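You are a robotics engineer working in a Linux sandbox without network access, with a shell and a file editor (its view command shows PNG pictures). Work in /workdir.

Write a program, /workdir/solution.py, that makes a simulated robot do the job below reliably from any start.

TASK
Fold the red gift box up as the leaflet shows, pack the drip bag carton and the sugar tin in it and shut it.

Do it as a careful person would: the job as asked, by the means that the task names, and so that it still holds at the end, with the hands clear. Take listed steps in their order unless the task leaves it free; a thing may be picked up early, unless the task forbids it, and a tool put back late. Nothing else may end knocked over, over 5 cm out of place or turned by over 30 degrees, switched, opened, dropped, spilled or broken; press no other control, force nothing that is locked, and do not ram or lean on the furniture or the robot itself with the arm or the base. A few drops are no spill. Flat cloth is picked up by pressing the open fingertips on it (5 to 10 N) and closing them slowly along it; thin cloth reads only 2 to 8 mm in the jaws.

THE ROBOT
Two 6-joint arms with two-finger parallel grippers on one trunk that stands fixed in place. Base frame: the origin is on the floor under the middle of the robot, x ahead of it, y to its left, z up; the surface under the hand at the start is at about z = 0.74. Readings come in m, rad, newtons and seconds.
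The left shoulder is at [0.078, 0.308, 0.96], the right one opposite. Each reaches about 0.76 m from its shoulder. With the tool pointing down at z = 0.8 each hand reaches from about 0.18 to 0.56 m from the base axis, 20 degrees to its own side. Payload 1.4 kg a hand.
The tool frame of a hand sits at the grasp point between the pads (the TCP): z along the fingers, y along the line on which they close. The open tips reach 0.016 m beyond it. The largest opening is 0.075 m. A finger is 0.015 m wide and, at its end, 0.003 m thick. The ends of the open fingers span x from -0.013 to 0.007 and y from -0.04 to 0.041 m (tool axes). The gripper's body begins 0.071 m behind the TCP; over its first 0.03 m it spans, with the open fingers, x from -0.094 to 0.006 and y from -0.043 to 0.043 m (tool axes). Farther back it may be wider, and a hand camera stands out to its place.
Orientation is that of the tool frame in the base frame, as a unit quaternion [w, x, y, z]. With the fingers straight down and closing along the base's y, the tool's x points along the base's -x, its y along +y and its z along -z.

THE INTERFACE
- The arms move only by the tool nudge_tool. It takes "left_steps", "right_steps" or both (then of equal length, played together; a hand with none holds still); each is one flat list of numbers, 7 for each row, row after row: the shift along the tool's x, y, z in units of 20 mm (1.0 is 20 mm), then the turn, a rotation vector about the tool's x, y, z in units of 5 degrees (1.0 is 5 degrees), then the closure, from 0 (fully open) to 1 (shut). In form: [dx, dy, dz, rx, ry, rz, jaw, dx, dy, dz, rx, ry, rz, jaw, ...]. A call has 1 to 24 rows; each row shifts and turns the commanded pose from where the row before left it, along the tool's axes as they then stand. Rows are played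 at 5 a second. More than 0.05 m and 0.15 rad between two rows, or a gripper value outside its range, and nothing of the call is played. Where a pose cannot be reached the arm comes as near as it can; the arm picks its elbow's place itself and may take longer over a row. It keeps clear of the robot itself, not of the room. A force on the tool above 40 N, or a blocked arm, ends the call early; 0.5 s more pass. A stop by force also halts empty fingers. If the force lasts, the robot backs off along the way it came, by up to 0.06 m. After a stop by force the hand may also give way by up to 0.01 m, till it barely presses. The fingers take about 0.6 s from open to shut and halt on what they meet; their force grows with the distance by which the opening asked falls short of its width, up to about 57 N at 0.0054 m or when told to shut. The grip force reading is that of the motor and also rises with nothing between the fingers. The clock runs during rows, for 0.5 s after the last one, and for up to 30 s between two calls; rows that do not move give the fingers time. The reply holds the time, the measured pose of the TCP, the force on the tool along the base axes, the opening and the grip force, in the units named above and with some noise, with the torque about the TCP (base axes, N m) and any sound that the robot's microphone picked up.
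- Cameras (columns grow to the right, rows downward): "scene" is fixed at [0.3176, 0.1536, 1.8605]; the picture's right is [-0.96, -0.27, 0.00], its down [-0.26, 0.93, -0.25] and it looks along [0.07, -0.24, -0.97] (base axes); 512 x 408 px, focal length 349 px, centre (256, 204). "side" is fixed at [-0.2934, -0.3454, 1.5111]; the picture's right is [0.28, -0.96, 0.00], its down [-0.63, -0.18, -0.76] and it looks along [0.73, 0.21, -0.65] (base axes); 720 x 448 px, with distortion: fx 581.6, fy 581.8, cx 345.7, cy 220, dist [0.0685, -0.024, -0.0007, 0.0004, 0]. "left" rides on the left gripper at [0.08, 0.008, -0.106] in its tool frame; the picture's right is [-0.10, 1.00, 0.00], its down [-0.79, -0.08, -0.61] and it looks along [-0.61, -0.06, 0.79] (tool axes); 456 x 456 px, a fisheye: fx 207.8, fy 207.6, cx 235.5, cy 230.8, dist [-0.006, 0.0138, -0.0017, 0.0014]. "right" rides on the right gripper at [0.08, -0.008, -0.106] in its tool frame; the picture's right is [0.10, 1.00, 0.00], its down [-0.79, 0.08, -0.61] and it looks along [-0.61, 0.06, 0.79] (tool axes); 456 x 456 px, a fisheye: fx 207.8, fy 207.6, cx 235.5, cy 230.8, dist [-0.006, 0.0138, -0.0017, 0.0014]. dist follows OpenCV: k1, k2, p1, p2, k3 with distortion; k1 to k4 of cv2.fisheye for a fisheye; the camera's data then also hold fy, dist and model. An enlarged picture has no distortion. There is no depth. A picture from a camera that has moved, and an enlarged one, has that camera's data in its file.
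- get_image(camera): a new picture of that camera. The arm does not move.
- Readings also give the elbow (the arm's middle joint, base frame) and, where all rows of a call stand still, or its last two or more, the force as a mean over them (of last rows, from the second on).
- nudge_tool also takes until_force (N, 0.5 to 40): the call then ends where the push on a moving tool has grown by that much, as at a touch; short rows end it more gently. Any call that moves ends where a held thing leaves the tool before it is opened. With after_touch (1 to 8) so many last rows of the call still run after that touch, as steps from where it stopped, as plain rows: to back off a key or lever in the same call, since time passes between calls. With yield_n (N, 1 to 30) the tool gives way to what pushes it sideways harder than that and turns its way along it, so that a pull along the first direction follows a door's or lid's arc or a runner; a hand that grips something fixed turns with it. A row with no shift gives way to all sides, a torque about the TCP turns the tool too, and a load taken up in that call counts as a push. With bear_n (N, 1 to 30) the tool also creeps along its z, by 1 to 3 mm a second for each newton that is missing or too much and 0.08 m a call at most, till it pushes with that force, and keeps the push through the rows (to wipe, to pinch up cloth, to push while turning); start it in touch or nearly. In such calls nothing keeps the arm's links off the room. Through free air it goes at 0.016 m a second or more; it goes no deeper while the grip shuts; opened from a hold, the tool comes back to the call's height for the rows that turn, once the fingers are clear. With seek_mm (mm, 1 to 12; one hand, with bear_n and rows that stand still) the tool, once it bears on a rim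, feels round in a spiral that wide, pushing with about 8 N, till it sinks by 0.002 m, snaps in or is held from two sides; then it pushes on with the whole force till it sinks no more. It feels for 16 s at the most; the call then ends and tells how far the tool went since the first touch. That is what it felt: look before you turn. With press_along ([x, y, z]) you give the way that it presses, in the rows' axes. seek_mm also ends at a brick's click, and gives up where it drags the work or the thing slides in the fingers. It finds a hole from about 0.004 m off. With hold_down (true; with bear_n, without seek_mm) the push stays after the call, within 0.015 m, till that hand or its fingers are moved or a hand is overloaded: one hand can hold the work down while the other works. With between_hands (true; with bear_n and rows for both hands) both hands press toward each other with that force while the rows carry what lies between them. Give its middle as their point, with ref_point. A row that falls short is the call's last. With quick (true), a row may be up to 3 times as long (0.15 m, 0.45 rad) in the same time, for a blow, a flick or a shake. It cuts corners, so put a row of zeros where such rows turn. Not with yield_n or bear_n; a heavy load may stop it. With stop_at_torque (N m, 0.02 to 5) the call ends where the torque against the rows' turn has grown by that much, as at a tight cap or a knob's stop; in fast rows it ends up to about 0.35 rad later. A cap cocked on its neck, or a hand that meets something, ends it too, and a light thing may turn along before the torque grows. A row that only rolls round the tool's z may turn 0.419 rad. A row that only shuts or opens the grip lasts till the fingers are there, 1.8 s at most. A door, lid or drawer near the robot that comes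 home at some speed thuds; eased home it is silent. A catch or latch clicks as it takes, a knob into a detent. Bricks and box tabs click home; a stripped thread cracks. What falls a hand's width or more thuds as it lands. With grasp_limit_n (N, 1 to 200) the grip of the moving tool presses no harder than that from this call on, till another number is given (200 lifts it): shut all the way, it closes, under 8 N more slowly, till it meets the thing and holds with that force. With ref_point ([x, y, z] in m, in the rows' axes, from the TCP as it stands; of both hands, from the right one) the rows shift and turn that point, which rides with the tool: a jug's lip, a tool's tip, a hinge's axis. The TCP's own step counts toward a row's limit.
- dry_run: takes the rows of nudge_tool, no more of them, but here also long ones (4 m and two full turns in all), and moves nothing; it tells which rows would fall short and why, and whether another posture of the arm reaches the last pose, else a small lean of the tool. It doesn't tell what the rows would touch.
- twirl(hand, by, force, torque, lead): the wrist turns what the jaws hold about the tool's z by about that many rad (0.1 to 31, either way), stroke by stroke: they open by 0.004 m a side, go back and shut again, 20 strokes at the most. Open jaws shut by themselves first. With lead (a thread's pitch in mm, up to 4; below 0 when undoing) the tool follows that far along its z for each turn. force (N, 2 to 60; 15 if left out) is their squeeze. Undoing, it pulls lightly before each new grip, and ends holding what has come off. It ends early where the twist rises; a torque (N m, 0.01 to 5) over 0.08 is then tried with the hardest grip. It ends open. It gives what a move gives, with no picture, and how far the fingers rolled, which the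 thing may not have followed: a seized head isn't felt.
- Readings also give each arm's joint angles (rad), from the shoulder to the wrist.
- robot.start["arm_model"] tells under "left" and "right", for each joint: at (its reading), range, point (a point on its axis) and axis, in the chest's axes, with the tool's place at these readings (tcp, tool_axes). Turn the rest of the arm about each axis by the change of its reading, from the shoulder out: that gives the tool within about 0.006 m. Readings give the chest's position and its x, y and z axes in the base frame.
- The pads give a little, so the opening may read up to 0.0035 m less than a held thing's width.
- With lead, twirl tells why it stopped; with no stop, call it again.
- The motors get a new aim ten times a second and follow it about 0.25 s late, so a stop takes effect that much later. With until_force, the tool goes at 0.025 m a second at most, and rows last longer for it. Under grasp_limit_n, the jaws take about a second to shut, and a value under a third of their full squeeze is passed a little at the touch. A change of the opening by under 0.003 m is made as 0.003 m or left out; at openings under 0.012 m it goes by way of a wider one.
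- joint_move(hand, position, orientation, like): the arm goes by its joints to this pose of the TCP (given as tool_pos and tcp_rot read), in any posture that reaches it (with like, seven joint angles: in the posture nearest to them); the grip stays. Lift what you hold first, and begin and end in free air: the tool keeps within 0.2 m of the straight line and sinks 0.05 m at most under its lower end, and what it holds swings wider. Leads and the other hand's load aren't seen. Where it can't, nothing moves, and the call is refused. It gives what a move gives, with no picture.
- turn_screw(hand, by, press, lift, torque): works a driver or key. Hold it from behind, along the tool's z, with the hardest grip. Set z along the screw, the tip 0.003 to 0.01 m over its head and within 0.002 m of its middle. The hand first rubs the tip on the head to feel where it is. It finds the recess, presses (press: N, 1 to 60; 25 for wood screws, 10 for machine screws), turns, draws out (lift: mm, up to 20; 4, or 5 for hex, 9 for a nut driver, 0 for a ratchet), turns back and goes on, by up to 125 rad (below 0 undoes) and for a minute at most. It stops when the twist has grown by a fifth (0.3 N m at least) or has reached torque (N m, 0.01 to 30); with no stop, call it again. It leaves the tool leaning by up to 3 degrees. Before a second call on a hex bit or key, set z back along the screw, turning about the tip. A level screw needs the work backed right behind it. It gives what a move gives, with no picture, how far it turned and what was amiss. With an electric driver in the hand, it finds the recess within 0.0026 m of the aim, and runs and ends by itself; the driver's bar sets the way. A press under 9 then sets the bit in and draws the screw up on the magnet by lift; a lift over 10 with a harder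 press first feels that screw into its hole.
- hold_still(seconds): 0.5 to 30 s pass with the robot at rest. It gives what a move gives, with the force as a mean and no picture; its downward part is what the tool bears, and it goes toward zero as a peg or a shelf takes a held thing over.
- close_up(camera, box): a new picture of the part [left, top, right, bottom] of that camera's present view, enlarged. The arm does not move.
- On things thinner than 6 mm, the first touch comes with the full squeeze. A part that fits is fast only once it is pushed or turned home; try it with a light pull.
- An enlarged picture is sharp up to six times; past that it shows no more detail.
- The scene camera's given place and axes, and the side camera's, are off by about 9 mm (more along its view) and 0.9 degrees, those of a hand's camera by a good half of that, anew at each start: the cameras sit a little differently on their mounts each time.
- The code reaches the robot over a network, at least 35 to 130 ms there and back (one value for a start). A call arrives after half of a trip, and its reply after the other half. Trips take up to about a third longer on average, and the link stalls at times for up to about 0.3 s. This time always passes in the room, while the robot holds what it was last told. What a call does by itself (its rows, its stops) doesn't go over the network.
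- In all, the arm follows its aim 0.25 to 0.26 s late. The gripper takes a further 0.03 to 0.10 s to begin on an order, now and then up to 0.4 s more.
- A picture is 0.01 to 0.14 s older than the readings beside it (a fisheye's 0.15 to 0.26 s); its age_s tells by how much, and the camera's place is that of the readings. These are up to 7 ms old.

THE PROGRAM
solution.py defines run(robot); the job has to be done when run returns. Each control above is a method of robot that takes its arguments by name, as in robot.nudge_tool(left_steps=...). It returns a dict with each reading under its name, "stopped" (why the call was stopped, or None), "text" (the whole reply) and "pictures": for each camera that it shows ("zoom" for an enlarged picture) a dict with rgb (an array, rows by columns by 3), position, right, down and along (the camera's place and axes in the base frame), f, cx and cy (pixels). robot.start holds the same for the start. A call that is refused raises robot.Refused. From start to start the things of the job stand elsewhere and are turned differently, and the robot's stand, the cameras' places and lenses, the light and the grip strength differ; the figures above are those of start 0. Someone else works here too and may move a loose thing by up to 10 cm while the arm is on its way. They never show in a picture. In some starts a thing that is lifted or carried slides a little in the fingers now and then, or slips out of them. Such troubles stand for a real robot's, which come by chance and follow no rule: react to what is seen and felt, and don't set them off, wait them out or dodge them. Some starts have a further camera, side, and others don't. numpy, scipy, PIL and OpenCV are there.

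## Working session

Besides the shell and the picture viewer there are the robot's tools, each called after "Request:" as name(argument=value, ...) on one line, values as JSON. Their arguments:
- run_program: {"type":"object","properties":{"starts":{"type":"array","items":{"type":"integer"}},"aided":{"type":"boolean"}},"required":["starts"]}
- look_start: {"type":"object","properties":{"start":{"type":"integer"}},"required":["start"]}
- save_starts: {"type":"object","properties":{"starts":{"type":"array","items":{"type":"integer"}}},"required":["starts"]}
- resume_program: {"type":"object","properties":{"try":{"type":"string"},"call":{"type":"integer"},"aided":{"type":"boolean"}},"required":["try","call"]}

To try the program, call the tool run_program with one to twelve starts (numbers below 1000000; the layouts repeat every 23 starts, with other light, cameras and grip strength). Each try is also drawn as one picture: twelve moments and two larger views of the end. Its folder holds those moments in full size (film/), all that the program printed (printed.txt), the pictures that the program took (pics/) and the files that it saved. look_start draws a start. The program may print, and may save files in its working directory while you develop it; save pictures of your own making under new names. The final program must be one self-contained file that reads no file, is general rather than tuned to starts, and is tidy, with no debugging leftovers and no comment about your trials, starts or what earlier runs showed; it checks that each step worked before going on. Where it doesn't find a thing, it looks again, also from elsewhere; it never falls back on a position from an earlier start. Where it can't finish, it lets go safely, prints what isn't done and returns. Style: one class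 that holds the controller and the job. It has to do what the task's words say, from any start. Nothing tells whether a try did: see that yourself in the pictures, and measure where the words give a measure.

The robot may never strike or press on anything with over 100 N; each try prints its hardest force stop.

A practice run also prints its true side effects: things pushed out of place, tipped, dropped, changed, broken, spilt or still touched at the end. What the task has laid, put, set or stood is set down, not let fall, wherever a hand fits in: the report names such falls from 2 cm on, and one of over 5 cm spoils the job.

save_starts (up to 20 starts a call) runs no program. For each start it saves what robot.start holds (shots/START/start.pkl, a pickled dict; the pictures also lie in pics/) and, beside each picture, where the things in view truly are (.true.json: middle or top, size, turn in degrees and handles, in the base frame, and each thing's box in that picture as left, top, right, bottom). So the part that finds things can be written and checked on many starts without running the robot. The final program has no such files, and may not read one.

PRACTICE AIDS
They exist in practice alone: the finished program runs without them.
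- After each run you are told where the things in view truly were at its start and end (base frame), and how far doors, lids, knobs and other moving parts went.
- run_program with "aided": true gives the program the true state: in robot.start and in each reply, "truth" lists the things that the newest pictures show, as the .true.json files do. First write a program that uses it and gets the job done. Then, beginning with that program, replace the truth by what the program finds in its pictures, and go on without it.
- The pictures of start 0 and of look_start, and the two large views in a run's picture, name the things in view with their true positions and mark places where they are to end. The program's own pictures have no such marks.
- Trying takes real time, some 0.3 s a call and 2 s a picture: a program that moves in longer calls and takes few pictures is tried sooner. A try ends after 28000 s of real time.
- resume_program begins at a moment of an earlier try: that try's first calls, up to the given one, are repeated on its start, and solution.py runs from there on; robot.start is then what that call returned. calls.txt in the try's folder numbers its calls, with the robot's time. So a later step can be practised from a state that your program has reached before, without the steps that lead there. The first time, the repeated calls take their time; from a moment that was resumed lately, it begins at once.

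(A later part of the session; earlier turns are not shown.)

```bash
cd /workdir && cat src/a_base.py src/c_box.py src/d_see.py
```

```text
"""Folds a roll-end gift box from its flat blank, packs two things in it and shuts it.

Lengths are in mm, forces in N and angles in degrees; only joint angles are in rad.
The box frame lies in the middle of the box's floor: X to its right, Y toward the lid, Z up.
"""
import re
from types import SimpleNamespace

import cv2
import numpy as np
from scipy.optimize import least_squares
from scipy.spatial.transform import Rotation

UP = np.array([0., 0., 1.])
NONE = np.zeros(3)


# ---------------------------------------------------------------- geometry

def rot(vector):
    return cv2.Rodrigues(np.asarray(vector, float))[0]


def rotvec(matrix):
    return cv2.Rodrigues(matrix)[0].ravel()


def rx(degrees):
    return rot([np.radians(degrees), 0, 0])


def ry(degrees):
    return rot([0, np.radians(degrees), 0])


def rz(degrees):
    return rot([0, 0, np.radians(degrees)])


def cos(degrees):
    return np.cos(np.radians(degrees))


def sin(degrees):
    return np.sin(np.radians(degrees))


def wrap(degrees, period=360):
    return (degrees + period / 2) % period - period / 2


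def azimuth(vector):
    return np.degrees(np.arctan2(vector[1], vector[0]))


def norm(vector):
    return np.linalg.norm(vector, axis=-1)


def unit(vector):
    return vector / (norm(vector)[..., None] + 1e-12)


def dot(a, b):
    return (a * b).sum(-1)


def cross(a, b):
    return a[..., [1, 2, 0]] * b[..., [2, 0, 1]] - a[..., [2, 0, 1]] * b[..., [1, 2, 0]]


def from_axes(*axes):
    return Rotation.from_matrix(np.array(axes).T).as_matrix()


def tool(camera, toward=0., lean=0.):
    """Fingers down, with the hand's camera at one azimuth and the hand leaning toward another."""
    return rz(toward) @ ry(lean) @ rz(camera + 180 - toward) @ np.diag([-1., 1., -1.])


# ---------------------------------------------------------------- the box

def lay_out_blank():
    """For each panel: its parent, the point of its crease nearest the middle, and its outline."""
    def mirrored(half):
        return half + [(-x, y) for x, y in half[::-1]]

    ear = [(90, 57.2), (136, 57.2), (140, 61.2), (140, 95), (115, 109), (90, 111)]
    wing = [(82.3, 116), (90, 117), (99, 121), (107, 127), (115, 135), (124, 147), (131.8, 160), (131.8, 193.5),
            (82.3, 211)]
    panels = {
        'floor': (None, (0, 0), mirrored([(93.2, -54), (93.2, 54)])),
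        'front': ('floor', (0, -54), mirrored([(90.4, -54), (90.4, -112.6), (11, -112.6), (9, -106), (3.5, -102)])),
        'back': ('floor', (0, 54), mirrored([(90.4, 54), (90.4, 113)])),
        'lid': ('back', (0, 113), mirrored([(82.4, 113), (82.4, 217.7)])),
        'tuck': ('lid', (0, 217.7), mirrored([(77.3, 217.7), (77.3, 248), (75.7, 256.3), (71, 263.3), (64, 268),
                                              (56, 269.6)]))}
    for sign, side in ((-1, 'left'), (1, 'right')):
        for name, parent, crease, outline in (
                ('front ear', 'front', 90, [(x, -y) for x, y in ear]),
                ('back ear', 'back', 90, ear),
                ('wing', 'lid', 82.3, wing),
                ('outer', 'floor', 93.2, [(93.2, -55), (152.6, -55.2), (152.6, 55.2), (93.2, 55)]),
                ('top', f'{side} outer', 152.3, [(152.3, -51.2), (159, -51), (159, 51), (152.3, 51.2)]),
                ('inner', f'{side} top', 159, [(159, -51), (216.2, -48.2), (216.2, 48.2), (159, 51)])):
            panels[f'{side} {name}'] = (parent, (sign * crease, 0), [(sign * x, y) for x, y in outline])
    return {name: make_panel(*panel) for name, panel in panels.items()}


def make_panel(parent, crease, outline):
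    crease, outline = np.array([*crease, 0.]), np.array(outline, np.float32)
    return SimpleNamespace(parent=parent, crease=crease, out=unit(crease), outline=outline,
                           length=(outline @ unit(crease)[:2]).max() - norm(crease))


def sample_outline(outline, spacing=4):
    """Points along a polygon and the outward normal at each."""
    points, normals = [], []
    sense = np.sign(cv2.contourArea(outline, True))
    for a, b in zip(outline, np.roll(outline, -1, 0)):
        count = max(1, int(norm(b - a) / spacing))
        for i in range(count):
            points.append([*(a + (b - a) * (i + .5) / count), 0])
            normals.append(sense * unit(np.array([b[1] - a[1], a[0] - b[0], 0.])))
    return np.array(points), np.array(normals)


def carries(upper, name):
    return name is not None and (name == upper or carries(upper, PANELS[name].parent))


def chart_blank():
    """A map of the flat blank with the number of the panel at each mm, or -1."""
    chart = np.full((600, 600), -1, np.int32)
    for i, panel in enumerate(PANELS.values()):
        cv2.fillPoly(chart, [np.round(panel.outline + 300).astype(np.int32)], i)
    return chart


def panel_at(points):
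    x, y = np.moveaxis(np.clip(points[..., :2] + 300.5, 0, 599).astype(int), -1, 0)
    return CHART[y, x]


HALF = 1.5      # half the card's thickness
PANELS = lay_out_blank()
RIMS = {name: sample_outline(panel.outline) for name, panel in PANELS.items()}
OWNER = np.concatenate([[i] * len(RIMS[name][0]) for i, name in enumerate(PANELS)])
CARRIED = {upper: np.array([carries(upper, name) for name in PANELS])[OWNER] for upper in PANELS}
CHART = chart_blank()
SWINGS = dict(front=(0, 115), back=(0, 115), lid=(-60, 100), tuck=(-21, 125), ear=(-60, 125), wing=(-21, 125),
              outer=(0, 95), top=(0, 100), inner=(0, 112))
JOINED = np.array([[a == PANELS[b].parent or b == PANELS[a].parent for a in PANELS] + [False] for b in PANELS])
BEYOND = np.concatenate([panel_at(points + 2.5 * outward) for points, outward in RIMS.values()])
CREASED = JOINED[OWNER, BEYOND]

# The things to pack are known by a mark on their tops: the carton's green stripe, and all of the tin's blue lid.
CARTON = SimpleNamespace(name='drip bag carton', squeeze=7, mark=(100, 18), mark_offset=18.5,
                         tint=np.array([-1, 1.3, -.3]), tint_range=(.03, .25))
TIN = SimpleNamespace(name='sugar tin', squeeze=12, mark=(91, 55), mark_offset=0,
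                      tint=np.array([-.7, -.3, 1]), tint_range=(-.08, .2))
THING_OUTLINE, THING_HEIGHT = (100, 55), 18
PACKING_LEANS = range(-10, 36, 5)


def frames(box):
    """For each panel, the turn and shift that take it from the flat blank to where it is."""
    placed = {'floor': (rz(box['yaw']), np.array([box['x'], box['y'], box['z']]))}
    for name, panel in list(PANELS.items())[1:]:
        R, t = placed[panel.parent]
        folded = R @ rot(cross(panel.out, UP) * np.radians(box[name]))
        placed[name] = folded, t + (R - folded) @ panel.crease
    return placed


def rims(placed):
    """Points along the edges of all panels, with the outward and the face normal at each."""
    parts = [(RIMS[name][0] @ R.T + t, RIMS[name][1] @ R.T, np.tile(R[:, 2], (len(RIMS[name][0]), 1)))
             for name, (R, t) in placed.items()]
    return [np.concatenate(part) for part in zip(*parts)]


def motion(placed, key, points, index):
    """How these rim points move for a unit change in one figure of the box."""
    if key in ('x', 'y', 'z'):
        return np.tile(np.eye(3)['xyz'.index(key)], (len(points), 1))
    if key == 'yaw':
        return np.radians(cross(UP, points - placed['floor'][1]))
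    (R, t), panel = placed[key], PANELS[key]
    return np.radians(cross(R @ cross(panel.out, UP), points - R @ panel.crease - t)) * CARRIED[key][index, None]


# ---------------------------------------------------------------- pictures

def redness(colours):
    return (colours[..., 0] - colours[..., 1]) / (colours[..., 0] + 10)


def is_warm(colours):
    return colours[..., 0] - colours[..., 2] > .2 * colours[..., 0] + 8


def make_view(picture):
    image = cv2.GaussianBlur(np.asarray(picture['rgb'], np.float32), (0, 0), .7)
    warm = redness(image[is_warm(image)])
    card, table = warm[warm > .41], warm[warm <= .41]
    return SimpleNamespace(
        image=image, p=np.array(picture['position']) * 1000,
        R=from_axes(picture['right'], picture['down'], picture['along']),
        focus=np.array([picture['f'], picture.get('fy', picture['f'])]),
        centre=np.array([picture['cx'], picture['cy']]) - .5,
        fisheye=np.r_[np.array(picture['dist'])[::-1], 1] if picture.get('model') == 'fisheye' else None,
        limit=(np.median(card) + np.median(table)) / 2 if min(len(card), len(table)) > 200 else .41)


def through_lens(view, local):
    if view.fisheye is None:
        return local[..., :2] / np.maximum(local[..., 2:], 1) * view.focus + view.centre
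    radius = norm(local[..., :2]) + 1e-9
    angle = np.arctan2(radius, local[..., 2])
    return local[..., :2] * (angle * np.polyval(view.fisheye, angle ** 2) / radius)[..., None] * view.focus + view.centre


def project(view, points):
    return through_lens(view, (points - view.p) @ view.R)


def pick(image, pixels):
    pixels = np.clip(pixels, -9, 9999).astype(np.float32)
    return cv2.remap(image, pixels[..., 0], pixels[..., 1], cv2.INTER_LINEAR)


def silhouette(view, points, faces):
    mask = np.zeros(view.image.shape[:2], np.uint8)
    for side in (-HALF, 0, HALF):
        pixels = np.round(np.clip(project(view, points + side * faces), -999, 1999) * 8).astype(np.int32)
        for outline in np.split(pixels, np.nonzero(np.diff(OWNER))[0] + 1):
            cv2.fillPoly(mask, [outline], 1, shift=3)
    return mask


def find_outline(view, placed, reach):
    """Where the card's outline lies in a view, within so many pixels of where the model has it.

    Gives the rim points found, how many pixels each lies farther out, and the pixels for each mm moved.
    """
    points, outward, faces = rims(placed)
    mask = silhouette(view, points, faces)
    _, normals, gains = edge_motion(view, points, outward, faces)
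    points = points + HALF * np.sign(dot(gains, faces))[:, None] * faces
    pixels = project(view, points)
    index = np.nonzero(~pick(mask, pixels[:, None] + normals[:, None] * np.arange(2, 6)[:, None]).any(1))[0]
    if not len(index):
        return index, points[index], np.zeros(0), gains[index]

    steps = np.arange(-reach - 4, reach + 4.1, .5)
    colours = pick(view.image, pixels[index, None] + normals[index, None] * steps[:, None])
    red = redness(colours)
    ground = (red < view.limit) & (is_warm(colours) | (colours[..., 0] > 120))
    mean = np.full((1, 8), 1 / 8, np.float32)
    within = cv2.filter2D(np.clip((red - view.limit) / .08, -1, 1).astype(np.float32), -1, mean, anchor=(7, 0))
    beyond = cv2.filter2D(ground.astype(np.float32) * 2 - 1, -1, mean, anchor=(0, 0))
    best = (within + beyond - .4 * abs(steps) / (reach + 1))[:, 8:-8].argmax(1) + 8
    rows = np.arange(len(index))
    across = colours[rows[:, None], best[:, None] + np.arange(-7, 8)]
    across = across - across[:, -2:].mean(1, keepdims=True)
    card = across[:, :2].mean(1, keepdims=True)
    share = np.clip(dot(across, card) / (dot(card, card) + 1e-6), 0, 1)
    good = (within[rows, best] > .5) & (beyond[rows, best] > .5)
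    index = index[good]
    return index, points[index], (steps[best] + (share.sum(1) - 7.5) / 2)[good], gains[index]


def seen_edges(view, placed):
    """The rim points at which a face of the card ends in a view: their numbers, places, pixels, the outward
    direction in the picture, and the pixels along that for each mm moved."""
    points, outward, faces = rims(placed)
    turns, shifts = map(np.array, zip(*placed.values()))
    eyes = (view.p - shifts)[:, None] @ turns
    facing = np.sign(eyes[:, 0, 2])
    points = points + HALF * facing[OWNER, None] * faces + CREASED[:, None] * outward
    index = np.nonzero((~CREASED | (facing[OWNER] < facing[BEYOND])) & (abs(dot(unit(view.p - points), faces)) > .06))[0]
    local = (points[index] - shifts[:, None]) @ turns
    share = local[..., 2:] / (local[..., 2:] - eyes[..., 2:])
    hidden = (share[..., 0] > 0) & (panel_at(local + share * (eyes - local)) == np.arange(len(turns))[:, None])
    index = index[~hidden.any(0)]
    return index, points[index], *edge_motion(view, points[index], outward[index], faces[index])


def edge_motion(view, points, outward, faces):
    pixels = project(view, points)
    slopes = np.stack([project(view, points + step) - pixels for step in np.eye(3) / 10], -1) * 10
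    normals = unit(dot(slopes, cross(outward, faces)[:, None]))[:, ::-1] * [1, -1]
    normals *= np.sign(dot(dot(slopes, outward[:, None]), normals))[:, None]
    return pixels, normals, (slopes * normals[..., None]).sum(1)


def edge_strength(view, pixels, normals, steps):
    """From 0 to 1, how plainly red card ends at these steps along the normals; and the change of colour there."""
    inner, outer = [pick(view.image, pixels[:, None] + normals[:, None] * (steps + off)[:, None]) for off in (-1.3, 1.3)]
    contrast = (redness(inner) - redness(outer)) / .2 + norm(inner - outer) / (norm(inner + outer) + 40) / .2
    return np.clip((redness(inner) - view.limit) / .08 + 1, 0, 1) * np.tanh(contrast.clip(0)), norm(inner - outer)


def find_edges(view, placed, reach):
    """Like find_outline, for all the edges of a partly folded box."""
    index, points, pixels, normals, gains = seen_edges(view, placed)
    steps, rows = np.arange(-reach - 1.5, reach + 1.6, .5), np.arange(len(index))
    strength, change = edge_strength(view, pixels, normals, steps)
    peaks = (change >= np.roll(change, 1, 1)) & (change >= np.roll(change, -1, 1))
    best = (strength * peaks - .3 * abs(steps) / (reach + 1))[:, 3:-3].argmax(1) + 3
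    before, peak, after = [change[rows, best + off] for off in (-1, 0, 1)]
    good = peaks[rows, best] & (strength[rows, best] > .45)
    misses = steps[best] + (after - before) / (2 * peak - before - after + 1e-6) / 4
    return index[good], points[good], misses[good], gains[good]


def shadow(view, placed, scale):
    """The box's silhouette in a picture that is smaller by this factor."""
    mask = np.zeros(np.array(view.image.shape[:2]) // scale, np.float32)
    for name, (R, t) in placed.items():
        pixels = (project(view, PANELS[name].outline @ R[:, :2].T + t) + .5) / scale - .5
        cv2.fillPoly(mask, [np.round(np.clip(pixels, -999, 1999) * 8).astype(np.int32)], 1, shift=3)
    return mask


def evidence_of_card(view, scale):
    red = np.clip((redness(view.image) - view.limit) / .05, -1, 1).astype(np.float32)
    return cv2.resize(red, (red.shape[1] // scale, red.shape[0] // scale), interpolation=cv2.INTER_AREA)


def scan_angle(box, name, views, angles):
    """The angle of one crease, out of these, at which the box looks most like the views."""
    def likeness(angle):
        placed, score = frames({**box, name: angle}), -abs(angle - box[name]) / 30
        for view, evidence in zip(views, evidences):
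            _, _, pixels, normals, _ = seen_edges(view, placed)
            strength = edge_strength(view, pixels, normals, np.array([-1.5, 0, 1.5]))[0].max(1)
            score += (strength - .45).sum() + (shadow(view, placed, 3) * evidence).sum() / 10
        return score

    evidences = [evidence_of_card(view, 3) for view in views]
    return max(angles, key=likeness)


def scan_pose(box, view, turns):
    """The box, shifted and turned by one of these turns, so that it covers the red of a view from above best."""
    evidence, options = np.pad(evidence_of_card(view, 3), 60, constant_values=-.3), []
    for turn in turns:
        mask = shadow(view, frames({**box, 'yaw': box['yaw'] + turn}), 3)
        _, score, _, shift = cv2.minMaxLoc(cv2.matchTemplate(evidence, mask, cv2.TM_CCORR))
        options.append((score - abs(turn) / 2, turn, shift))
    _, turn, shift = max(options)
    pixel = project(view, np.array([box['x'], box['y'], box['z']])) + 3 * (np.array(shift) - 60)
    ray = view.R @ [*(pixel - view.centre) / view.focus, 1]
    x, y, _ = view.p + ray * (box['z'] - view.p[2]) / ray[2]
    return {**box, 'x': x, 'y': y, 'yaw': box['yaw'] + turn}


def mismatch(box, view):
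    """The area, in square cm, over which the box's silhouette and the red of a view plainly differ."""
    red = cv2.morphologyEx((evidence_of_card(view, 1) > 0).astype(np.uint8), cv2.MORPH_CLOSE, np.ones((7, 7)))
    mask, patches = shadow(view, frames(box), 1), cv2.findContours(red, cv2.RETR_EXTERNAL, cv2.CHAIN_APPROX_SIMPLE)[0]
    red = cv2.drawContours(0 * red, sorted(patches, key=cv2.contourArea)[-1:], -1, 1, -1)
    odd = cv2.morphologyEx((red != mask).astype(np.uint8), cv2.MORPH_OPEN, np.ones((5, 5)))
    return odd.sum() * ((view.p[2] - box['z']) / view.focus[0] / 10) ** 2


def fit_box(box, spread, views, reaches=(12, 8, 5, 3, 2), find=find_outline):
    """Fits the figures named in spread, and the cameras within their own spread, to the card's outline.

    Gives the box and the doubt left in each figure. The views are corrected in place.
    """
    box, keys = dict(box), list(spread)
    prior = np.concatenate([[spread[key] for key in keys]] + [view.spread for view in views]) ** -2.
    total = np.zeros(len(prior))
    for reach in reaches:
        placed, rows, misses = frames(box), [], []
        for n, view in enumerate(views):
            index, points, miss, gains = find(view, placed, reach)
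            row = np.zeros((len(index), len(prior)))
            for i, key in enumerate(keys):
                row[:, i] = dot(gains, motion(placed, key, points, index))
            row[:, len(keys) + 6 * n:][:, :6] = -np.c_[gains, cross(points - view.p, gains)]
            view.support = (abs(miss) < 1).sum()
            rows.append(row)
            misses.append(miss)
        J, miss = np.concatenate(rows), np.concatenate(misses)
        step = np.zeros(len(prior))
        for scale in np.geomspace(reach, reach / 4, 5):
            weights = 1 / (1 + ((miss - J @ step) / scale) ** 2) ** 2 / (1 + 2 * scale) ** 2
            information = (J.T * weights) @ J + np.diag(prior)
            step = np.linalg.solve(information, J.T @ (weights * miss) - prior * total)
        total += step
        for key, change in zip(keys, step):
            box[key] += change
        for view, change in zip(views, step[len(keys):].reshape(-1, 6)):
            view.p, view.R = view.p + change[:3], rot(change[3:]) @ view.R
    return box, np.linalg.inv(information)


def fit_folded(box, views, loose, turns):
    """Fits the pose and all creases of the box. The loose creases may be far from where they are expected."""
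    def refine(box, views, creases, *reaches):
        spread = dict(x=6, y=6, yaw=3, **{name: 10 if name in loose else 2 for name in creases})
        return fit_box(box, spread, views, reaches, find_edges)[0]

    box = refine(scan_pose(box, views[0], turns), views[:1], (), 8, 5, 3)
    refine(box, views, (), 8, 5, 3)
    for _ in range(2):
        for name in loose:
            box[name] = scan_angle(box, name, views, np.arange(*SWINGS[name.split()[-1]], 3.))
        box = refine(box, views, list(PANELS)[1:], 8, 5, 3, 2)
    return box


def camera_spread(shift, turn):
    return np.repeat([shift, np.radians(turn)], 3)


def grid_around(p, half, cell):
    """Points of a level square."""
    x, y = np.meshgrid(*[np.arange(-half, half + 1., cell)] * 2)
    return np.stack([x, y, 0 * x], -1) + p


def table_grid(z):
    return grid_around([400, 0, z], 680, 4)[:, 70:-30]


def stamp(grid, *outlines):
    """A mask of polygons on a level grid."""
    mask, cell = np.zeros(grid.shape[:2], np.float32), norm(grid[0, 1] - grid[0, 0])
    for outline in outlines:
        cv2.fillPoly(mask, [np.round((outline - grid[0, 0, :2]) / cell * 8).astype(np.int32)], 1, shift=3)
    return mask


def laid(outline, x, y, yaw):
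    return outline @ rz(yaw)[:2, :2].T + [x, y]


def oblong(length, width):
    return np.array([(-1, -1), (1, -1), (1, 1), (-1, 1)]) * [length / 2, width / 2]


def search_blank(view, z):
    """The place and turn of the flat blank that fit a view best, and how well, from 0 to 1."""
    grid = table_grid(z)
    colours = pick(view.image, project(view, grid))
    evidence = np.where(redness(colours) > view.limit, 1, -1. * is_warm(colours)).astype(np.float32)
    best = (0, 0, 0, 0)
    for yaw in range(-180, 180, 3):
        shape = stamp(grid_around(NONE, 320, 4), *[laid(panel.outline, 0, 0, yaw) for panel in PANELS.values()])
        kernel = 2 * shape - cv2.dilate(shape, np.ones((9, 9)))
        _, score, _, (i, j) = cv2.minMaxLoc(cv2.filter2D(evidence, -1, kernel, borderType=cv2.BORDER_CONSTANT))
        best = max(best, (score / abs(kernel).sum(), *grid[j, i, :2], yaw))
    return best


def search_thing(view, thing, grid, step):
    """How well, from 0 to 1, a thing's coloured mark shows on a level grid, and the thing's place and turn."""
    colours = pick(view.image, project(view, grid)) + 10
    tint = np.clip(colours @ thing.tint / colours.sum(-1), *thing.tint_range).astype(np.float32)
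    around, best = grid_around(NONE, 72, norm(grid[0, 1] - grid[0, 0])), (0, 0, 0, 0)
    for yaw in range(0, 180, step):
        mark, area = [stamp(around, laid(oblong(*np.add(thing.mark, rim)), 0, 0, yaw)) for rim in (0, 24)]
        kernel = mark - area * mark.sum() / area.sum()
        mean, square = [cv2.filter2D(tint ** power, -1, area / area.sum()) for power in (1, 2)]
        spread = np.sqrt((square - mean ** 2 + (np.ptp(thing.tint_range) / 12) ** 2) * area.sum() * (kernel ** 2).sum())
        _, score, _, (i, j) = cv2.minMaxLoc(cv2.filter2D(tint, -1, kernel) / spread)
        best = max(best, (score, j, i, yaw))
    score, j, i, yaw = best

    def lettering(p):
        face = grid_around(NONE, 44, 1)[24:-24] @ rz(yaw).T + p
        return abs(np.diff(pick(view.image[..., 1], project(view, face)))).mean()

    return score, max([grid[j, i] + rz(yaw) @ [0, side * thing.mark_offset, 0] for side in (-1, 1)], key=lettering), yaw


def find_table(view, z):
    """Masks on the table's grid: where its bare top is seen, and all that lies between."""
    colours = pick(view.image, project(view, table_grid(z)))
    warmth = np.clip((colours[..., 0] - colours[..., 2]) / (colours[..., 0] + 10) * 600, 0, 255).astype(np.uint8)
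    bare = (colours[..., 0] > 0) & (redness(colours) < view.limit)
    top = (bare & (warmth > cv2.threshold(warmth[bare], 0, 1, cv2.THRESH_OTSU)[0])).astype(np.uint8)
    top = cv2.morphologyEx(cv2.medianBlur(top, 5), cv2.MORPH_OPEN, np.ones((9, 9)))
    patches = cv2.findContours(top, cv2.RETR_EXTERNAL, cv2.CHAIN_APPROX_SIMPLE)[0]
    large = [patch for patch in patches if cv2.contourArea(patch) > max(map(cv2.contourArea, patches)) / 5]
    whole = cv2.fillConvexPoly(np.zeros_like(top), cv2.convexHull(np.concatenate(large)), 1)
    return top & whole, whole


def finger_ends(opening):
    return np.array([[5.8, side * (opening / 2 + 1.7), -1.5] for side in (-1, 1)])


def find_finger_ends(view, camera, opening):
    """The pixels at which the two open fingers end, in an enlarged picture of the hand's own camera."""
    warmth = view.image[..., 0] - view.image[..., 2]
    dark = (warmth < np.maximum(.5 * cv2.dilate(warmth, np.ones((31, 31))), 15)).astype(np.float32)
    found = []
    for side, end in zip((-1, 1), finger_ends(opening)):
        corners = end + [[0, 0, 0], [0, 4 * side, -20], [0, -1.7 * side, -20], [-25, -1.7 * side, -20]]
        pixels = through_lens(view, (corners - camera[0]) @ camera[1])
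        shape = np.zeros((61, 61), np.float32)
        cv2.fillConvexPoly(shape, cv2.convexHull((pixels - pixels[0] + 30).astype(np.int32)), 1)
        score = cv2.filter2D(dark, -1, shape / shape.sum() - (1 - shape) / (1 - shape).sum() * 2)
        rows, columns = np.indices(score.shape)
        score[np.hypot(columns - pixels[0, 0], rows - pixels[0, 1]) > .17 * view.focus[0]] = -1
        _, best, _, (u, v) = cv2.minMaxLoc(score)
        near = (dark > 0) & (abs(columns - u) < 12) & (abs(rows - v) < 15)
        if best < .45 or not near.any():
            return None
        top = rows[near].min()
        found.append([columns[near & (rows < top + 4)].mean(), top - .5])
    return np.array(found)
```

```bash
cd /workdir && cat src/b_arm.py src/e_move.py src/f_look.py src/g_drag.py
```

```text
# ---------------------------------------------------------------- arms

TIP = np.array([0., 0., 16.])
WIDE = 75.
HAND_BULK = [((95, 0, -132), 30), ((0, 0, -190), 50)]            # balls around the camera and the wrist
MOUNT_FRONT = 170                                                # x of the plate that bears the arms
STRETCHED = .36                                                  # rad of the elbow, just short of straight
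JOINTS = [0, 1, 3, 4, 5, 6]
STIFFNESS = np.array([80e3, 80e3, 80e3, 10e3, 10e3, 10e3])      # N mm per rad
FRICTION = np.array([.004, .007, .007, .006, .005, .005])        # rad by which a joint trails
FLEX = np.radians([.04, .04, .04, .2, .2, .2]) / 1000            # rad per N mm, past the motor
PLAY = np.radians(.12)
LINK_WEIGHTS = np.array([14.7, 9.8, 4.4, 3.9, 7.4])
# Spread of what is calibrated: joint zeros, tilt and shift of the stand, turn and shift of the camera.
ERROR_SPREAD = np.r_[np.radians([.7, 1, 1, 2, 2, 2, .5, 1.5]), 5, 4, 3, np.radians([.5, .5, .5]), 6, 6, 6]


def chain(arm, q):
    """The fingertips' pose and the joints' places and axes, by the maker's model."""
    R, t = np.eye(3), NONE
    points, axes = np.zeros((6, 3)), np.zeros((6, 3))
    for i in range(6):
        points[i], axes[i] = R @ arm.points[i] + t, R @ arm.axes[i]
        R = R @ rot(arm.axes[i] * (q[i] - arm.zero[i]))
        t = points[i] - R @ arm.points[i]
    return R @ arm.tip + t, R @ arm.turn, points, axes


def solve(arm, p, R, q=None):
    """Link angles that bring the fingertips to a pose, and by how much they miss it.

    At a joint's limit the hand gives up its lean rather than its place.
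    """
    tilt = rot([*arm.errors[6:8], 0])
    p, R = arm.points[0] + tilt.T @ (p - arm.points[0] - arm.errors[8:11]), tilt.T @ R
    low, high = arm.low + arm.errors[:6] + .03, arm.high + arm.errors[:6] - .03
    low[2] = STRETCHED
    if q is None:
        q = np.array([np.radians(azimuth(p - arm.points[0])) * arm.axes[0, 2], .7, 1.3, 1.1, 1.57, 0.])
        _, now, _, axes = chain(arm, q)
        q[5] = np.clip(rotvec(R @ now.T) @ axes[5], low[5], high[5])
    for _ in range(30):
        at, now, points, axes = chain(arm, q)
        miss = np.r_[p - at, 200 * rotvec(R @ now.T)]
        J = np.r_[cross(axes, at - points).T, 200 * axes.T]
        step = np.linalg.solve(J.T @ J + 10 * np.eye(6), J.T @ miss)
        free = np.where(step > 0, q < high, q > low)
        if not free.all():
            J, weights = J * free, np.repeat([1, .03], 3)
            step = np.linalg.solve((J.T * weights) @ J + 10 * np.eye(6), J.T @ (weights * miss))
        q = np.clip(q + step * min(1, .4 / (abs(step).max() + 1e-9)), low, high)
        if norm(step) < 2e-4:
            break
    return q, norm(miss)


def levers(arm, q):
    p, _, points, axes = chain(arm, q)
    return cross(axes, p - points)


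def slack(arm, q, lag, force=NONE):
    """How far the links stand off their motors, by weight, play and the fingertips' push."""
    p, R, points, axes = chain(arm, q)
    centres = np.array([points[1:3].mean(0), points[2:4].mean(0), points[4], points[5], p + R @ [-30, 0, -116]])
    torque = np.triu(cross(centres[None] - points[:, None], axes[:, None])[..., 2], -1) @ LINK_WEIGHTS
    torque -= cross(axes, p - points) @ force
    return FLEX * torque + PLAY * np.tanh(torque / 100 - 1.5 * lag / FRICTION * (np.arange(6) == 0))


def true_pose(arm, q, errors):
    p, R = chain(arm, q + errors[:6])[:2]
    tilt = rot([*errors[6:8], 0])
    return arm.points[0] + errors[8:11] + tilt @ (p - arm.points[0]), tilt @ R


def camera_pose(arm, q, errors):
    p, R = true_pose(arm, q, errors)
    return p + R @ (arm.camera[0] + errors[14:17]), R @ rot(errors[11:14]) @ arm.camera[1]


# Where the hands look at the flat blank from: x, y and z from its middle, and the hand's turn as tool() takes it.
FIRST_STATIONS = [(0, 100, 160, 150, 140, 12), (50, -20, 110, 200, 140, 30), (-20, 0, 90, 90, 190, 25),
                  (-30, 90, 80, 200, 60, 35)]
SECOND_STATIONS = [(60, 120, 110, 110, 80, 30), (0, -40, 70, 180, 100, 50), (-40, 130, 60, 220, 140, 10),
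                   (-30, -20, 110, 130, 120, 5), (10, 80, 70, 180, 180, 30)]


class Trouble(Exception):
    """The job cannot go on."""


class Setback(Exception):
    """A step has failed and may be tried again."""


def between(start, end, least=1):
    """Aims (place, turn, opening) that lead from one to another in steps that a row can take."""
    shift, turn = end[0] - start[0], rotvec(start[1].T @ end[1])
    count = max(least, int(max(norm(shift) / 48, norm(turn) / .145)) + 1)
    return [(start[0] + share * shift, start[1] @ rot(share * turn), end[2]) for share in np.arange(1, count + 1) / count]


def level(tracks):
    """Makes the hands' lists of aims equally long."""
    length = max(len(aims) for _, aims in tracks)
    return [(arm, aims + aims[-1:] * (length - len(aims))) for arm, aims in tracks]


def way(p=None, R=None, opening=None, force=NONE, step=30., rest=0):
    """A waypoint of the fingertips: the force they are to exert there, the mm a row, and rows of rest after it."""
    return SimpleNamespace(p=p, R=R, opening=opening, force=np.asarray(force, float), step=step, rest=rest)


class GiftPacker:
    def __init__(self, robot):
        self.robot = robot
        self.reading = robot.start
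        self.left, self.right = self.arms = [self.make_arm('left', 1), self.make_arm('right', -1)]
        self.scene = make_view(robot.start['pictures']['scene'])
        self.scene_errors = np.zeros(6)
        self.box = dict(dict.fromkeys(PANELS, 0.), z=741.5)
        self.sessions, self.places, self.latched, self.clicks = [], {}, set(), 0
        self.home = self.sideways = self.table = self.bare_table = self.fore = self.hind = None

    def make_arm(self, name, sign):
        start = self.robot.start
        model, chest = start['arm_model'][name], np.array(start['chest position'])
        turn = from_axes(*model['tool_axes'])
        low, high = np.array(model['range'])[JOINTS].T
        arm = SimpleNamespace(
            name=name, sign=sign, zero=np.array(model['at'])[JOINTS], low=low, high=high, turn=turn,
            points=(np.array(model['point'])[JOINTS] + chest) * 1000, axes=unit(np.array(model['axis'])[JOINTS]),
            tip=(np.array(model['tcp']) + chest) * 1000 + turn @ TIP, errors=np.zeros(len(ERROR_SPREAD)),
            opening=WIDE, sightings=[])
        self.adopt_reading(arm)
        tcp, R = self.read_pose(arm)
        view = make_view(start['pictures'][name])
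        arm.camera, arm.view = (R.T @ (view.p - tcp) - TIP, R.T @ view.R), view
        return arm

    # ------------------------------------------------------------ moving

    def other(self, arm):
        return self.right if arm is self.left else self.left

    def joints(self, arm):
        return np.array(self.reading[f'{arm.name}_joint angles'])[JOINTS]

    def gap(self, arm):
        return self.reading[f'{arm.name}_opening'] * 1000

    def read_pose(self, arm):
        R = Rotation.from_quat(np.roll(self.reading[f'{arm.name}_tcp_rot'], -1)).as_matrix()
        return np.array(self.reading[f'{arm.name}_tool_pos']) * 1000, R

    def command_reading(self, arm):
        """Commands the pose that is read, so that the pose from which the next rows count is known."""
        try:
            self.robot.joint_move(hand=arm.name, position=list(self.reading[f'{arm.name}_tool_pos']),
                                  orientation=list(self.reading[f'{arm.name}_tcp_rot']),
                                  like=list(self.reading[f'{arm.name}_joint angles']))
        except self.robot.Refused as refusal:
            print(f'{arm.name} hand: {refusal}')
        arm.sent = (*self.read_pose(arm), arm.opening)
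        return arm.sent

    def adopt_reading(self, arm):
        arm.aim = self.command_reading(arm)
        arm.order, arm.lag, arm.force = self.joints(arm), np.zeros(6), NONE
        arm.q = arm.order + arm.errors[:6]
        arm.p, arm.R = true_pose(arm, arm.order, arm.errors)

    def push(self, arm):
        """The force that the fingertips exert, from how far the soft joints are held off their orders."""
        q = self.joints(arm)
        A = levers(arm, q) / (STIFFNESS * FRICTION)[:, None]
        return np.linalg.lstsq(A, (arm.order - arm.lag - q) / FRICTION, rcond=None)[0]

    def links(self, arm, force=NONE):
        q = self.joints(arm)
        return q + slack(arm, q, arm.lag, force)

    def felt(self, arm):
        """Where the fingertips truly are."""
        return true_pose(arm, self.links(arm, self.push(arm)), arm.errors)[0]

    def plan(self, arm, point):
        """The aims for one waypoint. Turns are made joint by joint, so that the wrist stays within its range."""
        p0, R0, q0, force0, opening0 = arm.p, arm.R, arm.q, arm.force, arm.opening
        p1 = p0 if point.p is None else np.asarray(point.p, float)
        R1 = R0 if point.R is None else point.R
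        opening1 = opening0 if point.opening is None else point.opening
        turn = rotvec(R1 @ R0.T)
        far = norm(turn) > .8
        q1 = solve(arm, p1, R1)[0] if far else q0
        sweep = abs(q1 - q0).sum() if far else norm(turn)
        count = int(max(norm(p1 - p0) / point.step, sweep / min(.12, point.step / 100),
                        norm(point.force - force0) * 3 / point.step)) + 1
        aims = []
        for share in np.arange(1, count + 1) / count:
            if far and share < 1:
                R = true_pose(arm, q0 + share * (q1 - q0) - arm.errors[:6], arm.errors)[1]
            else:
                R = rot(turn * share) @ R0
            arm.p, arm.R, arm.force = p0 + share * (p1 - p0), R, force0 + share * (point.force - force0)
            arm.opening = opening0 + share * (opening1 - opening0)
            aims += self.order(arm)
        return aims + aims[-1:] * point.rest

    def order(self, arm):
        """Aims for the arm's new target, which is set off by what its force and the joints' friction will take."""
        q = solve(arm, arm.p, arm.R, arm.q)[0]
        arm.lag, arm.q = np.clip(arm.lag + 2 * (q - arm.q), -FRICTION, FRICTION), q
        motors = q - arm.errors[:6] - slack(arm, q, arm.lag, arm.force)
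        arm.order = np.clip(motors + arm.lag + levers(arm, q) @ arm.force / STIFFNESS, arm.low, arm.high)
        tip, R = chain(arm, arm.order)[:2]
        before, arm.aim = arm.aim, (tip - R @ TIP, R, arm.opening)
        return between(before, arm.aim)

    def rows(self, arm, aims):
        rows = []
        for aim in aims:
            (p0, R0, _), (p1, R1, opening), arm.sent = arm.sent, aim, aim
            rows += [*(p1 - p0) @ R0 / 20, *np.degrees(rotvec(R0.T @ R1)) / 5, np.clip(1 - opening / WIDE, 0, 1)]
        return [float(value) for value in rows]

    def play(self, tracks, **options):
        """Plays the aims of one hand or both.

        A call that ends early resets the commands of both arms. After a mere slip or a row that fell a little
        short, the hands go on from where they are.
        """
        tracks, breaks = level(tracks), 0
        while tracks[0][1]:
            self.reading = self.robot.nudge_tool(
                **{f'{arm.name}_steps': self.rows(arm, aims[:24]) for arm, aims in tracks}, **options)
            self.clicks += 'click' in str(self.reading.get('heard'))
            short = re.search(r'out of reach.*', self.reading['text'])
            why = self.reading['stopped'] or (short and short[0])
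            if not why:
                tracks = [(arm, aims[24:]) for arm, aims in tracks]
                continue
            breaks += 1
            if breaks > 4 or not re.search('left the tool|out of reach', why):
                for arm in self.arms:
                    self.adopt_reading(arm)
                raise Setback(why)
            row = re.search(r'row (\d+)', why)
            rest = {arm.name: aims[int(row[1]) + 1 if row else 1:] for arm, aims in tracks}
            ahead = [rest.get(arm.name) or [arm.aim] for arm in self.arms]
            tracks = level([(arm, between(self.command_reading(arm), aims[0], 4) + aims[1:])
                            for arm, aims in zip(self.arms, ahead)])

    def move(self, arm, *points, **options):
        self.play([(arm, [aim for point in points for aim in self.plan(arm, point)])], **options)

    def move_both(self, *pairs):
        """Moves the hands in step through pairs of waypoints, the left hand's first."""
        tracks = [(arm, []) for arm in self.arms]
        for pair in pairs:
            tracks = level([(arm, aims + self.plan(arm, point)) for (arm, aims), point in zip(tracks, pair)])
        self.play(tracks)

    def trace(self, arm, *points):
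        """Takes a hand through waypoints one by one, each set off by what it fell short of those before."""
        off = NONE
        for point in points:
            self.move(arm, way(point.p + off, point.R, point.opening, point.force, point.step))
            off = np.clip(off + .7 * (point.p - self.felt(arm)), -12, 12)

    def settle(self, arm):
        self.trace(arm, *[way(arm.p, step=3)] * 3)

    def wait(self, seconds):
        for done in np.arange(0, seconds, 30):
            self.reading = self.robot.hold_still(seconds=float(min(30, seconds - done)))

    def rise(self, arm, height):
        """Waypoints that draw a hand back along its fingers, then up to this height over the table."""
        top = self.box['z'] + height
        back = arm.p - arm.R[:, 2] * np.clip(top - arm.p[2], 0, 85)
        return [way(step=15), way(back, step=20), way([*back[:2], max(top, back[2])])]

    def over(self, arm, p, R, opening, height):
        """Waypoints to above a place, crossing at this height over the table."""
        return self.rise(arm, height) + [way([*p[:2], max(p[2], self.box['z'] + height)], R, opening, step=40)]

    def reach(self, arm, p, R, opening=0, height=85):
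        """Waypoints that bring the fingertips to a place, at last along the fingers."""
        before = p - 80 * R[:, 2]
        return self.over(arm, before, R, opening, height) + [way(before), way(p, step=15)]

    def park(self, *arms, height=120):
        for arm in arms:
            place = np.array([270, 450 * arm.sign, 1000.])
            if norm(arm.p - place) > 1:
                self.move(arm, *self.over(arm, place, tool(180), WIDE, height))

    def at(self, x, y, z=0., box=None):
        """A point of the box frame in the base frame."""
        box = box or self.box
        return rz(box['yaw']) @ [x, y, z] + [box['x'], box['y'], box['z']]

    def along(self, x, y, z=0.):
        return rz(self.box['yaw']) @ [x, y, z]

    def in_box_frame(self, p):
        return (p - self.at(0, 0)) @ rz(self.box['yaw'])

    def hand(self, camera, toward=0., lean=0.):
        """A turn of the hand, by azimuths in the box frame."""
        return rz(self.box['yaw']) @ tool(camera, toward, lean)

    # ------------------------------------------------------------ looking

    def enlarged(self, camera, view, pixel, half):
        height, width = view.image.shape[:2]
        half = min(half, height / 2 - 1)
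        u, v = np.clip(pixel, half, [width - half, height - half])
        frame = [int(u - half), int(v - half), int(u + half), int(v + half)]
        return make_view(self.robot.close_up(camera=camera, box=frame)['pictures']['zoom'])

    def view_from(self, arm, p=None, radius=0):
        """A picture of a hand's camera or, with no arm, of the scene camera: all of it, or enlarged around a point."""
        if arm:
            camera, lens, given = arm.name, arm.view, self.read_pose(arm)[1] @ arm.camera[1]
            place, turn = camera_pose(arm, self.links(arm, arm.force), arm.errors)
        else:
            camera, lens, given = 'scene', self.scene, self.scene.R
            place, turn = lens.p + self.scene_errors[:3], rot(self.scene_errors[3:]) @ given
        if p is None:
            view = make_view(self.robot.get_image(camera=camera)['pictures'][camera])
        else:
            view = self.enlarged(camera, lens, through_lens(lens, (p - place) @ turn), radius * lens.focus[0] / norm(p - place))
        view.p, view.R = place, turn @ given.T @ view.R
        view.spread = camera_spread(1, .3) if arm else camera_spread(.5, .02)
        return view

    def find_blank(self):
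        for _ in range(3):
            score, x, y, yaw = search_blank(self.view_from(None), self.box['z'])
            if score > .5:
                self.box.update(x=x, y=y, yaw=yaw)
                view = self.view_from(None, self.at(0, 70), 260)
                self.box = fit_box(self.box, dict(x=20, y=20, yaw=10), [view])[0]
                return view
            self.park(*self.arms)
        raise Trouble('the flat box was not found')

    def calibrate(self, stations):
        """Learns how the arms and cameras are off, by looking at the flat blank from several stations."""
        for _ in range(3):
            view = self.find_blank()
            view.spread = camera_spread(15, 1.5)
            session = SimpleNamespace(box=dict(self.box), sights=[], shift=np.zeros(3))
            session.sights.append((None, view, fit_box(self.box, {}, [view], (5, 3, 2))[1]))
            self.sessions.append(session)
            middle = np.clip(self.at(0, 60), [390, -50, 0], [440, 50, 1000])
            for arm in self.arms:
                for x, y, z, camera, toward, lean in stations:
                    R = tool(camera * arm.sign, toward * arm.sign, lean)
                    self.move(arm, way(middle + [x, y * arm.sign, z], R, WIDE, step=40))
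                    self.sight_blank(arm, session)
                self.park(arm)
            before = dict(self.box)
            self.find_blank()
            if norm(self.at(0, 200) - self.at(0, 200, box=before)) + norm(self.at(0, 0) - self.at(0, 0, box=before)) < 6:
                return
            self.sessions.pop()
        raise Trouble('the flat box does not lie still')

    def sight_blank(self, arm, session):
        self.wait(.5)
        view = self.view_from(arm)
        view.links = self.links(arm)
        if len(arm.sightings) < 3:
            zoom = self.enlarged(arm.name, arm.view, through_lens(arm.view, -arm.camera[0] @ arm.camera[1]),
                                 .45 * arm.view.focus[0])
            ends = find_finger_ends(zoom, arm.camera, self.gap(arm))
            if ends is not None:
                arm.sightings.append((zoom, self.gap(arm), ends))
        turn = rz(session.box['yaw'] - self.box['yaw'])
        view.p, view.R = self.at(0, 0, box=session.box) + turn @ (view.p - self.at(0, 0)), turn @ view.R
        view.spread = camera_spread(15, 4)
        doubt = fit_box(session.box, {}, [view], (35, 28, 20, 14, 9, 5, 3, 2))[1]
        if view.support > 70:
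            session.sights.append((arm, view, doubt + np.diag(camera_spread(.4, .1) ** 2)))
            self.adjust()

    def adjust(self):
        """Finds the errors of both arms and of the scene camera, and the table's height, that explain all sights."""
        size = len(ERROR_SPREAD)
        spread = np.r_[ERROR_SPREAD, ERROR_SPREAD, camera_spread(12, .9), 15, [50] * 3 * len(self.sessions)]
        whiten = {id(view): np.linalg.inv(np.linalg.cholesky(doubt))
                  for session in self.sessions for _, view, doubt in session.sights}

        def unpack(scaled):
            left, right, scene, height, shifts = np.split(scaled * spread, [size, 2 * size, 2 * size + 6, 2 * size + 7])
            return {'left': left, 'right': right}, scene, 741.5 + height[0], shifts.reshape(-1, 3)

        def misfit(scaled):
            errors, scene, z, shifts = unpack(scaled)
            groups = []
            for session, (x, y, yaw) in zip(self.sessions, shifts):
                origin, back = self.at(0, 0, box=session.box), rz(-yaw)
                for arm, view, _ in session.sights:
                    p, R = (camera_pose(arm, view.links, errors[arm.name]) if arm else
                            (self.scene.p + scene[:3], rot(scene[3:]) @ self.scene.R))
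                    p = origin + back @ (p - [origin[0] + x, origin[1] + y, z])
                    groups.append(whiten[id(view)] @ np.r_[p - view.p, rotvec(back @ R @ view.R.T)])
            for arm in self.arms:
                p, R = arm.camera[0] + errors[arm.name][14:], rot(errors[arm.name][11:14]) @ arm.camera[1]
                groups += [(through_lens(zoom, (finger_ends(gap) - p) @ R) - ends).ravel()
                           for zoom, gap, ends in arm.sightings]
            return np.concatenate([group / (1 + group @ group / 16) ** .3 for group in groups] + [scaled])

        guess = np.r_[self.left.errors, self.right.errors, self.scene_errors, self.box['z'] - 741.5,
                      np.concatenate([session.shift for session in self.sessions])]
        errors, self.scene_errors, z, shifts = unpack(least_squares(misfit, guess / spread, ftol=1e-3, max_nfev=25).x)
        self.left.errors, self.right.errors = errors['left'], errors['right']
        for session, shift in zip(self.sessions, shifts):
            session.shift = shift
        self.box.update({key: session.box[key] + change for key, change in zip(('x', 'y', 'yaw'), shift)}, z=z)

    # ------------------------------------------------------------ bringing the blank within reach

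    def on_the_way(self, goal, share):
        """The blank's pose that far along toward a goal, turning about the middle of its outline."""
        yaw = self.box['yaw'] + share * wrap(goal['yaw'] - self.box['yaw'])
        x, y, _ = (1 - share) * self.at(0, 60) + share * self.at(0, 60, box=goal) - rz(yaw) @ [0, 60, 0]
        return dict(self.box, x=x, y=y, yaw=yaw)

    def on_table(self, p):
        """How far inside the table's edges these points lie."""
        return pick(self.table, (np.array(p, ndmin=3)[..., :2] - table_grid(0)[0, 0, :2]) / 4)

    def drag_turn(self, arm, p):
        toward = azimuth(arm.points[0] - p)
        return tool(toward + 30 * arm.sign, toward - 25 * arm.sign, np.interp(p[0], [300, 420], [3, 27]))

    def choose_spots(self, poses):
        """Two spots of the blank that the hands can follow farthest through these poses, and how far."""
        spots = np.array([(x, y) for x in (-190, -130, -65, 0, 65, 130, 190) for y in (-25, 25)]
                         + [(x, y) for x in (-55, 0, 55) for y in (-80, 85, 140, 190, 240)], float)
        tracks = np.array([[self.at(*spot, box=pose) for pose in poses] for spot in spots])
        ground = np.minimum(tracks[..., 0] - 305, self.on_table(tracks) - 25)
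        room = [np.minimum(560 - norm((tracks - arm.points[0])[..., :2]), ground) for arm in self.arms]
        apart = tracks[:, None] - tracks[None]
        margin = np.minimum(np.minimum(room[0][:, None], room[1][None]),
                            np.minimum(apart[..., 1] - 110, (norm(apart) - 260) / 2))
        score = np.clip(np.minimum.accumulate(margin, -1), -1, 60)
        score = (100 * (score >= 0) + score / len(poses)).sum(-1)
        i, j = np.unravel_index(score.argmax(), score.shape)
        return spots[[i, j]], (np.minimum.accumulate(margin[i, j]) >= 0).sum()

    def lies_at(self, goal, shift, turn):
        return norm(self.at(0, 0) - self.at(0, 0, box=goal)) < shift and abs(wrap(goal['yaw'] - self.box['yaw'])) < turn

    def drag_blank(self, attempt):
        """Slides the flat blank under the fingertips of both hands toward where it lies sideways."""
        poses = [self.on_the_way(self.sideways, share) for share in np.linspace(0, 1, 17)]
        spots, count = self.choose_spots(poses)
        tracks = np.array([[self.at(*spot, HALF, pose) for pose in poses[:max(count, 2)]] for spot in spots])
        for arm, track in zip(self.arms, tracks):
            self.move(arm, *self.over(arm, track[0], self.drag_turn(arm, track[0]), 0, 90), way(track[0] + 15 * UP))
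        pairs = [[way(track[0], step=6) for track in tracks], [way(force=-8 * UP, step=6)] * 2]
        for i in range(1, tracks.shape[1]):
            pairs.append([way(track[i], self.drag_turn(arm, track[i]), force=3 * unit(track[i] - track[i - 1]) - 8 * UP,
                              step=20) for arm, track in zip(self.arms, tracks)])
        self.move_both(*pairs)
        self.move_both([way(self.felt(arm), force=-4 * UP, step=6) for arm in self.arms])
        self.move_both([way(arm.p + 40 * UP, step=10) for arm in self.arms])
```

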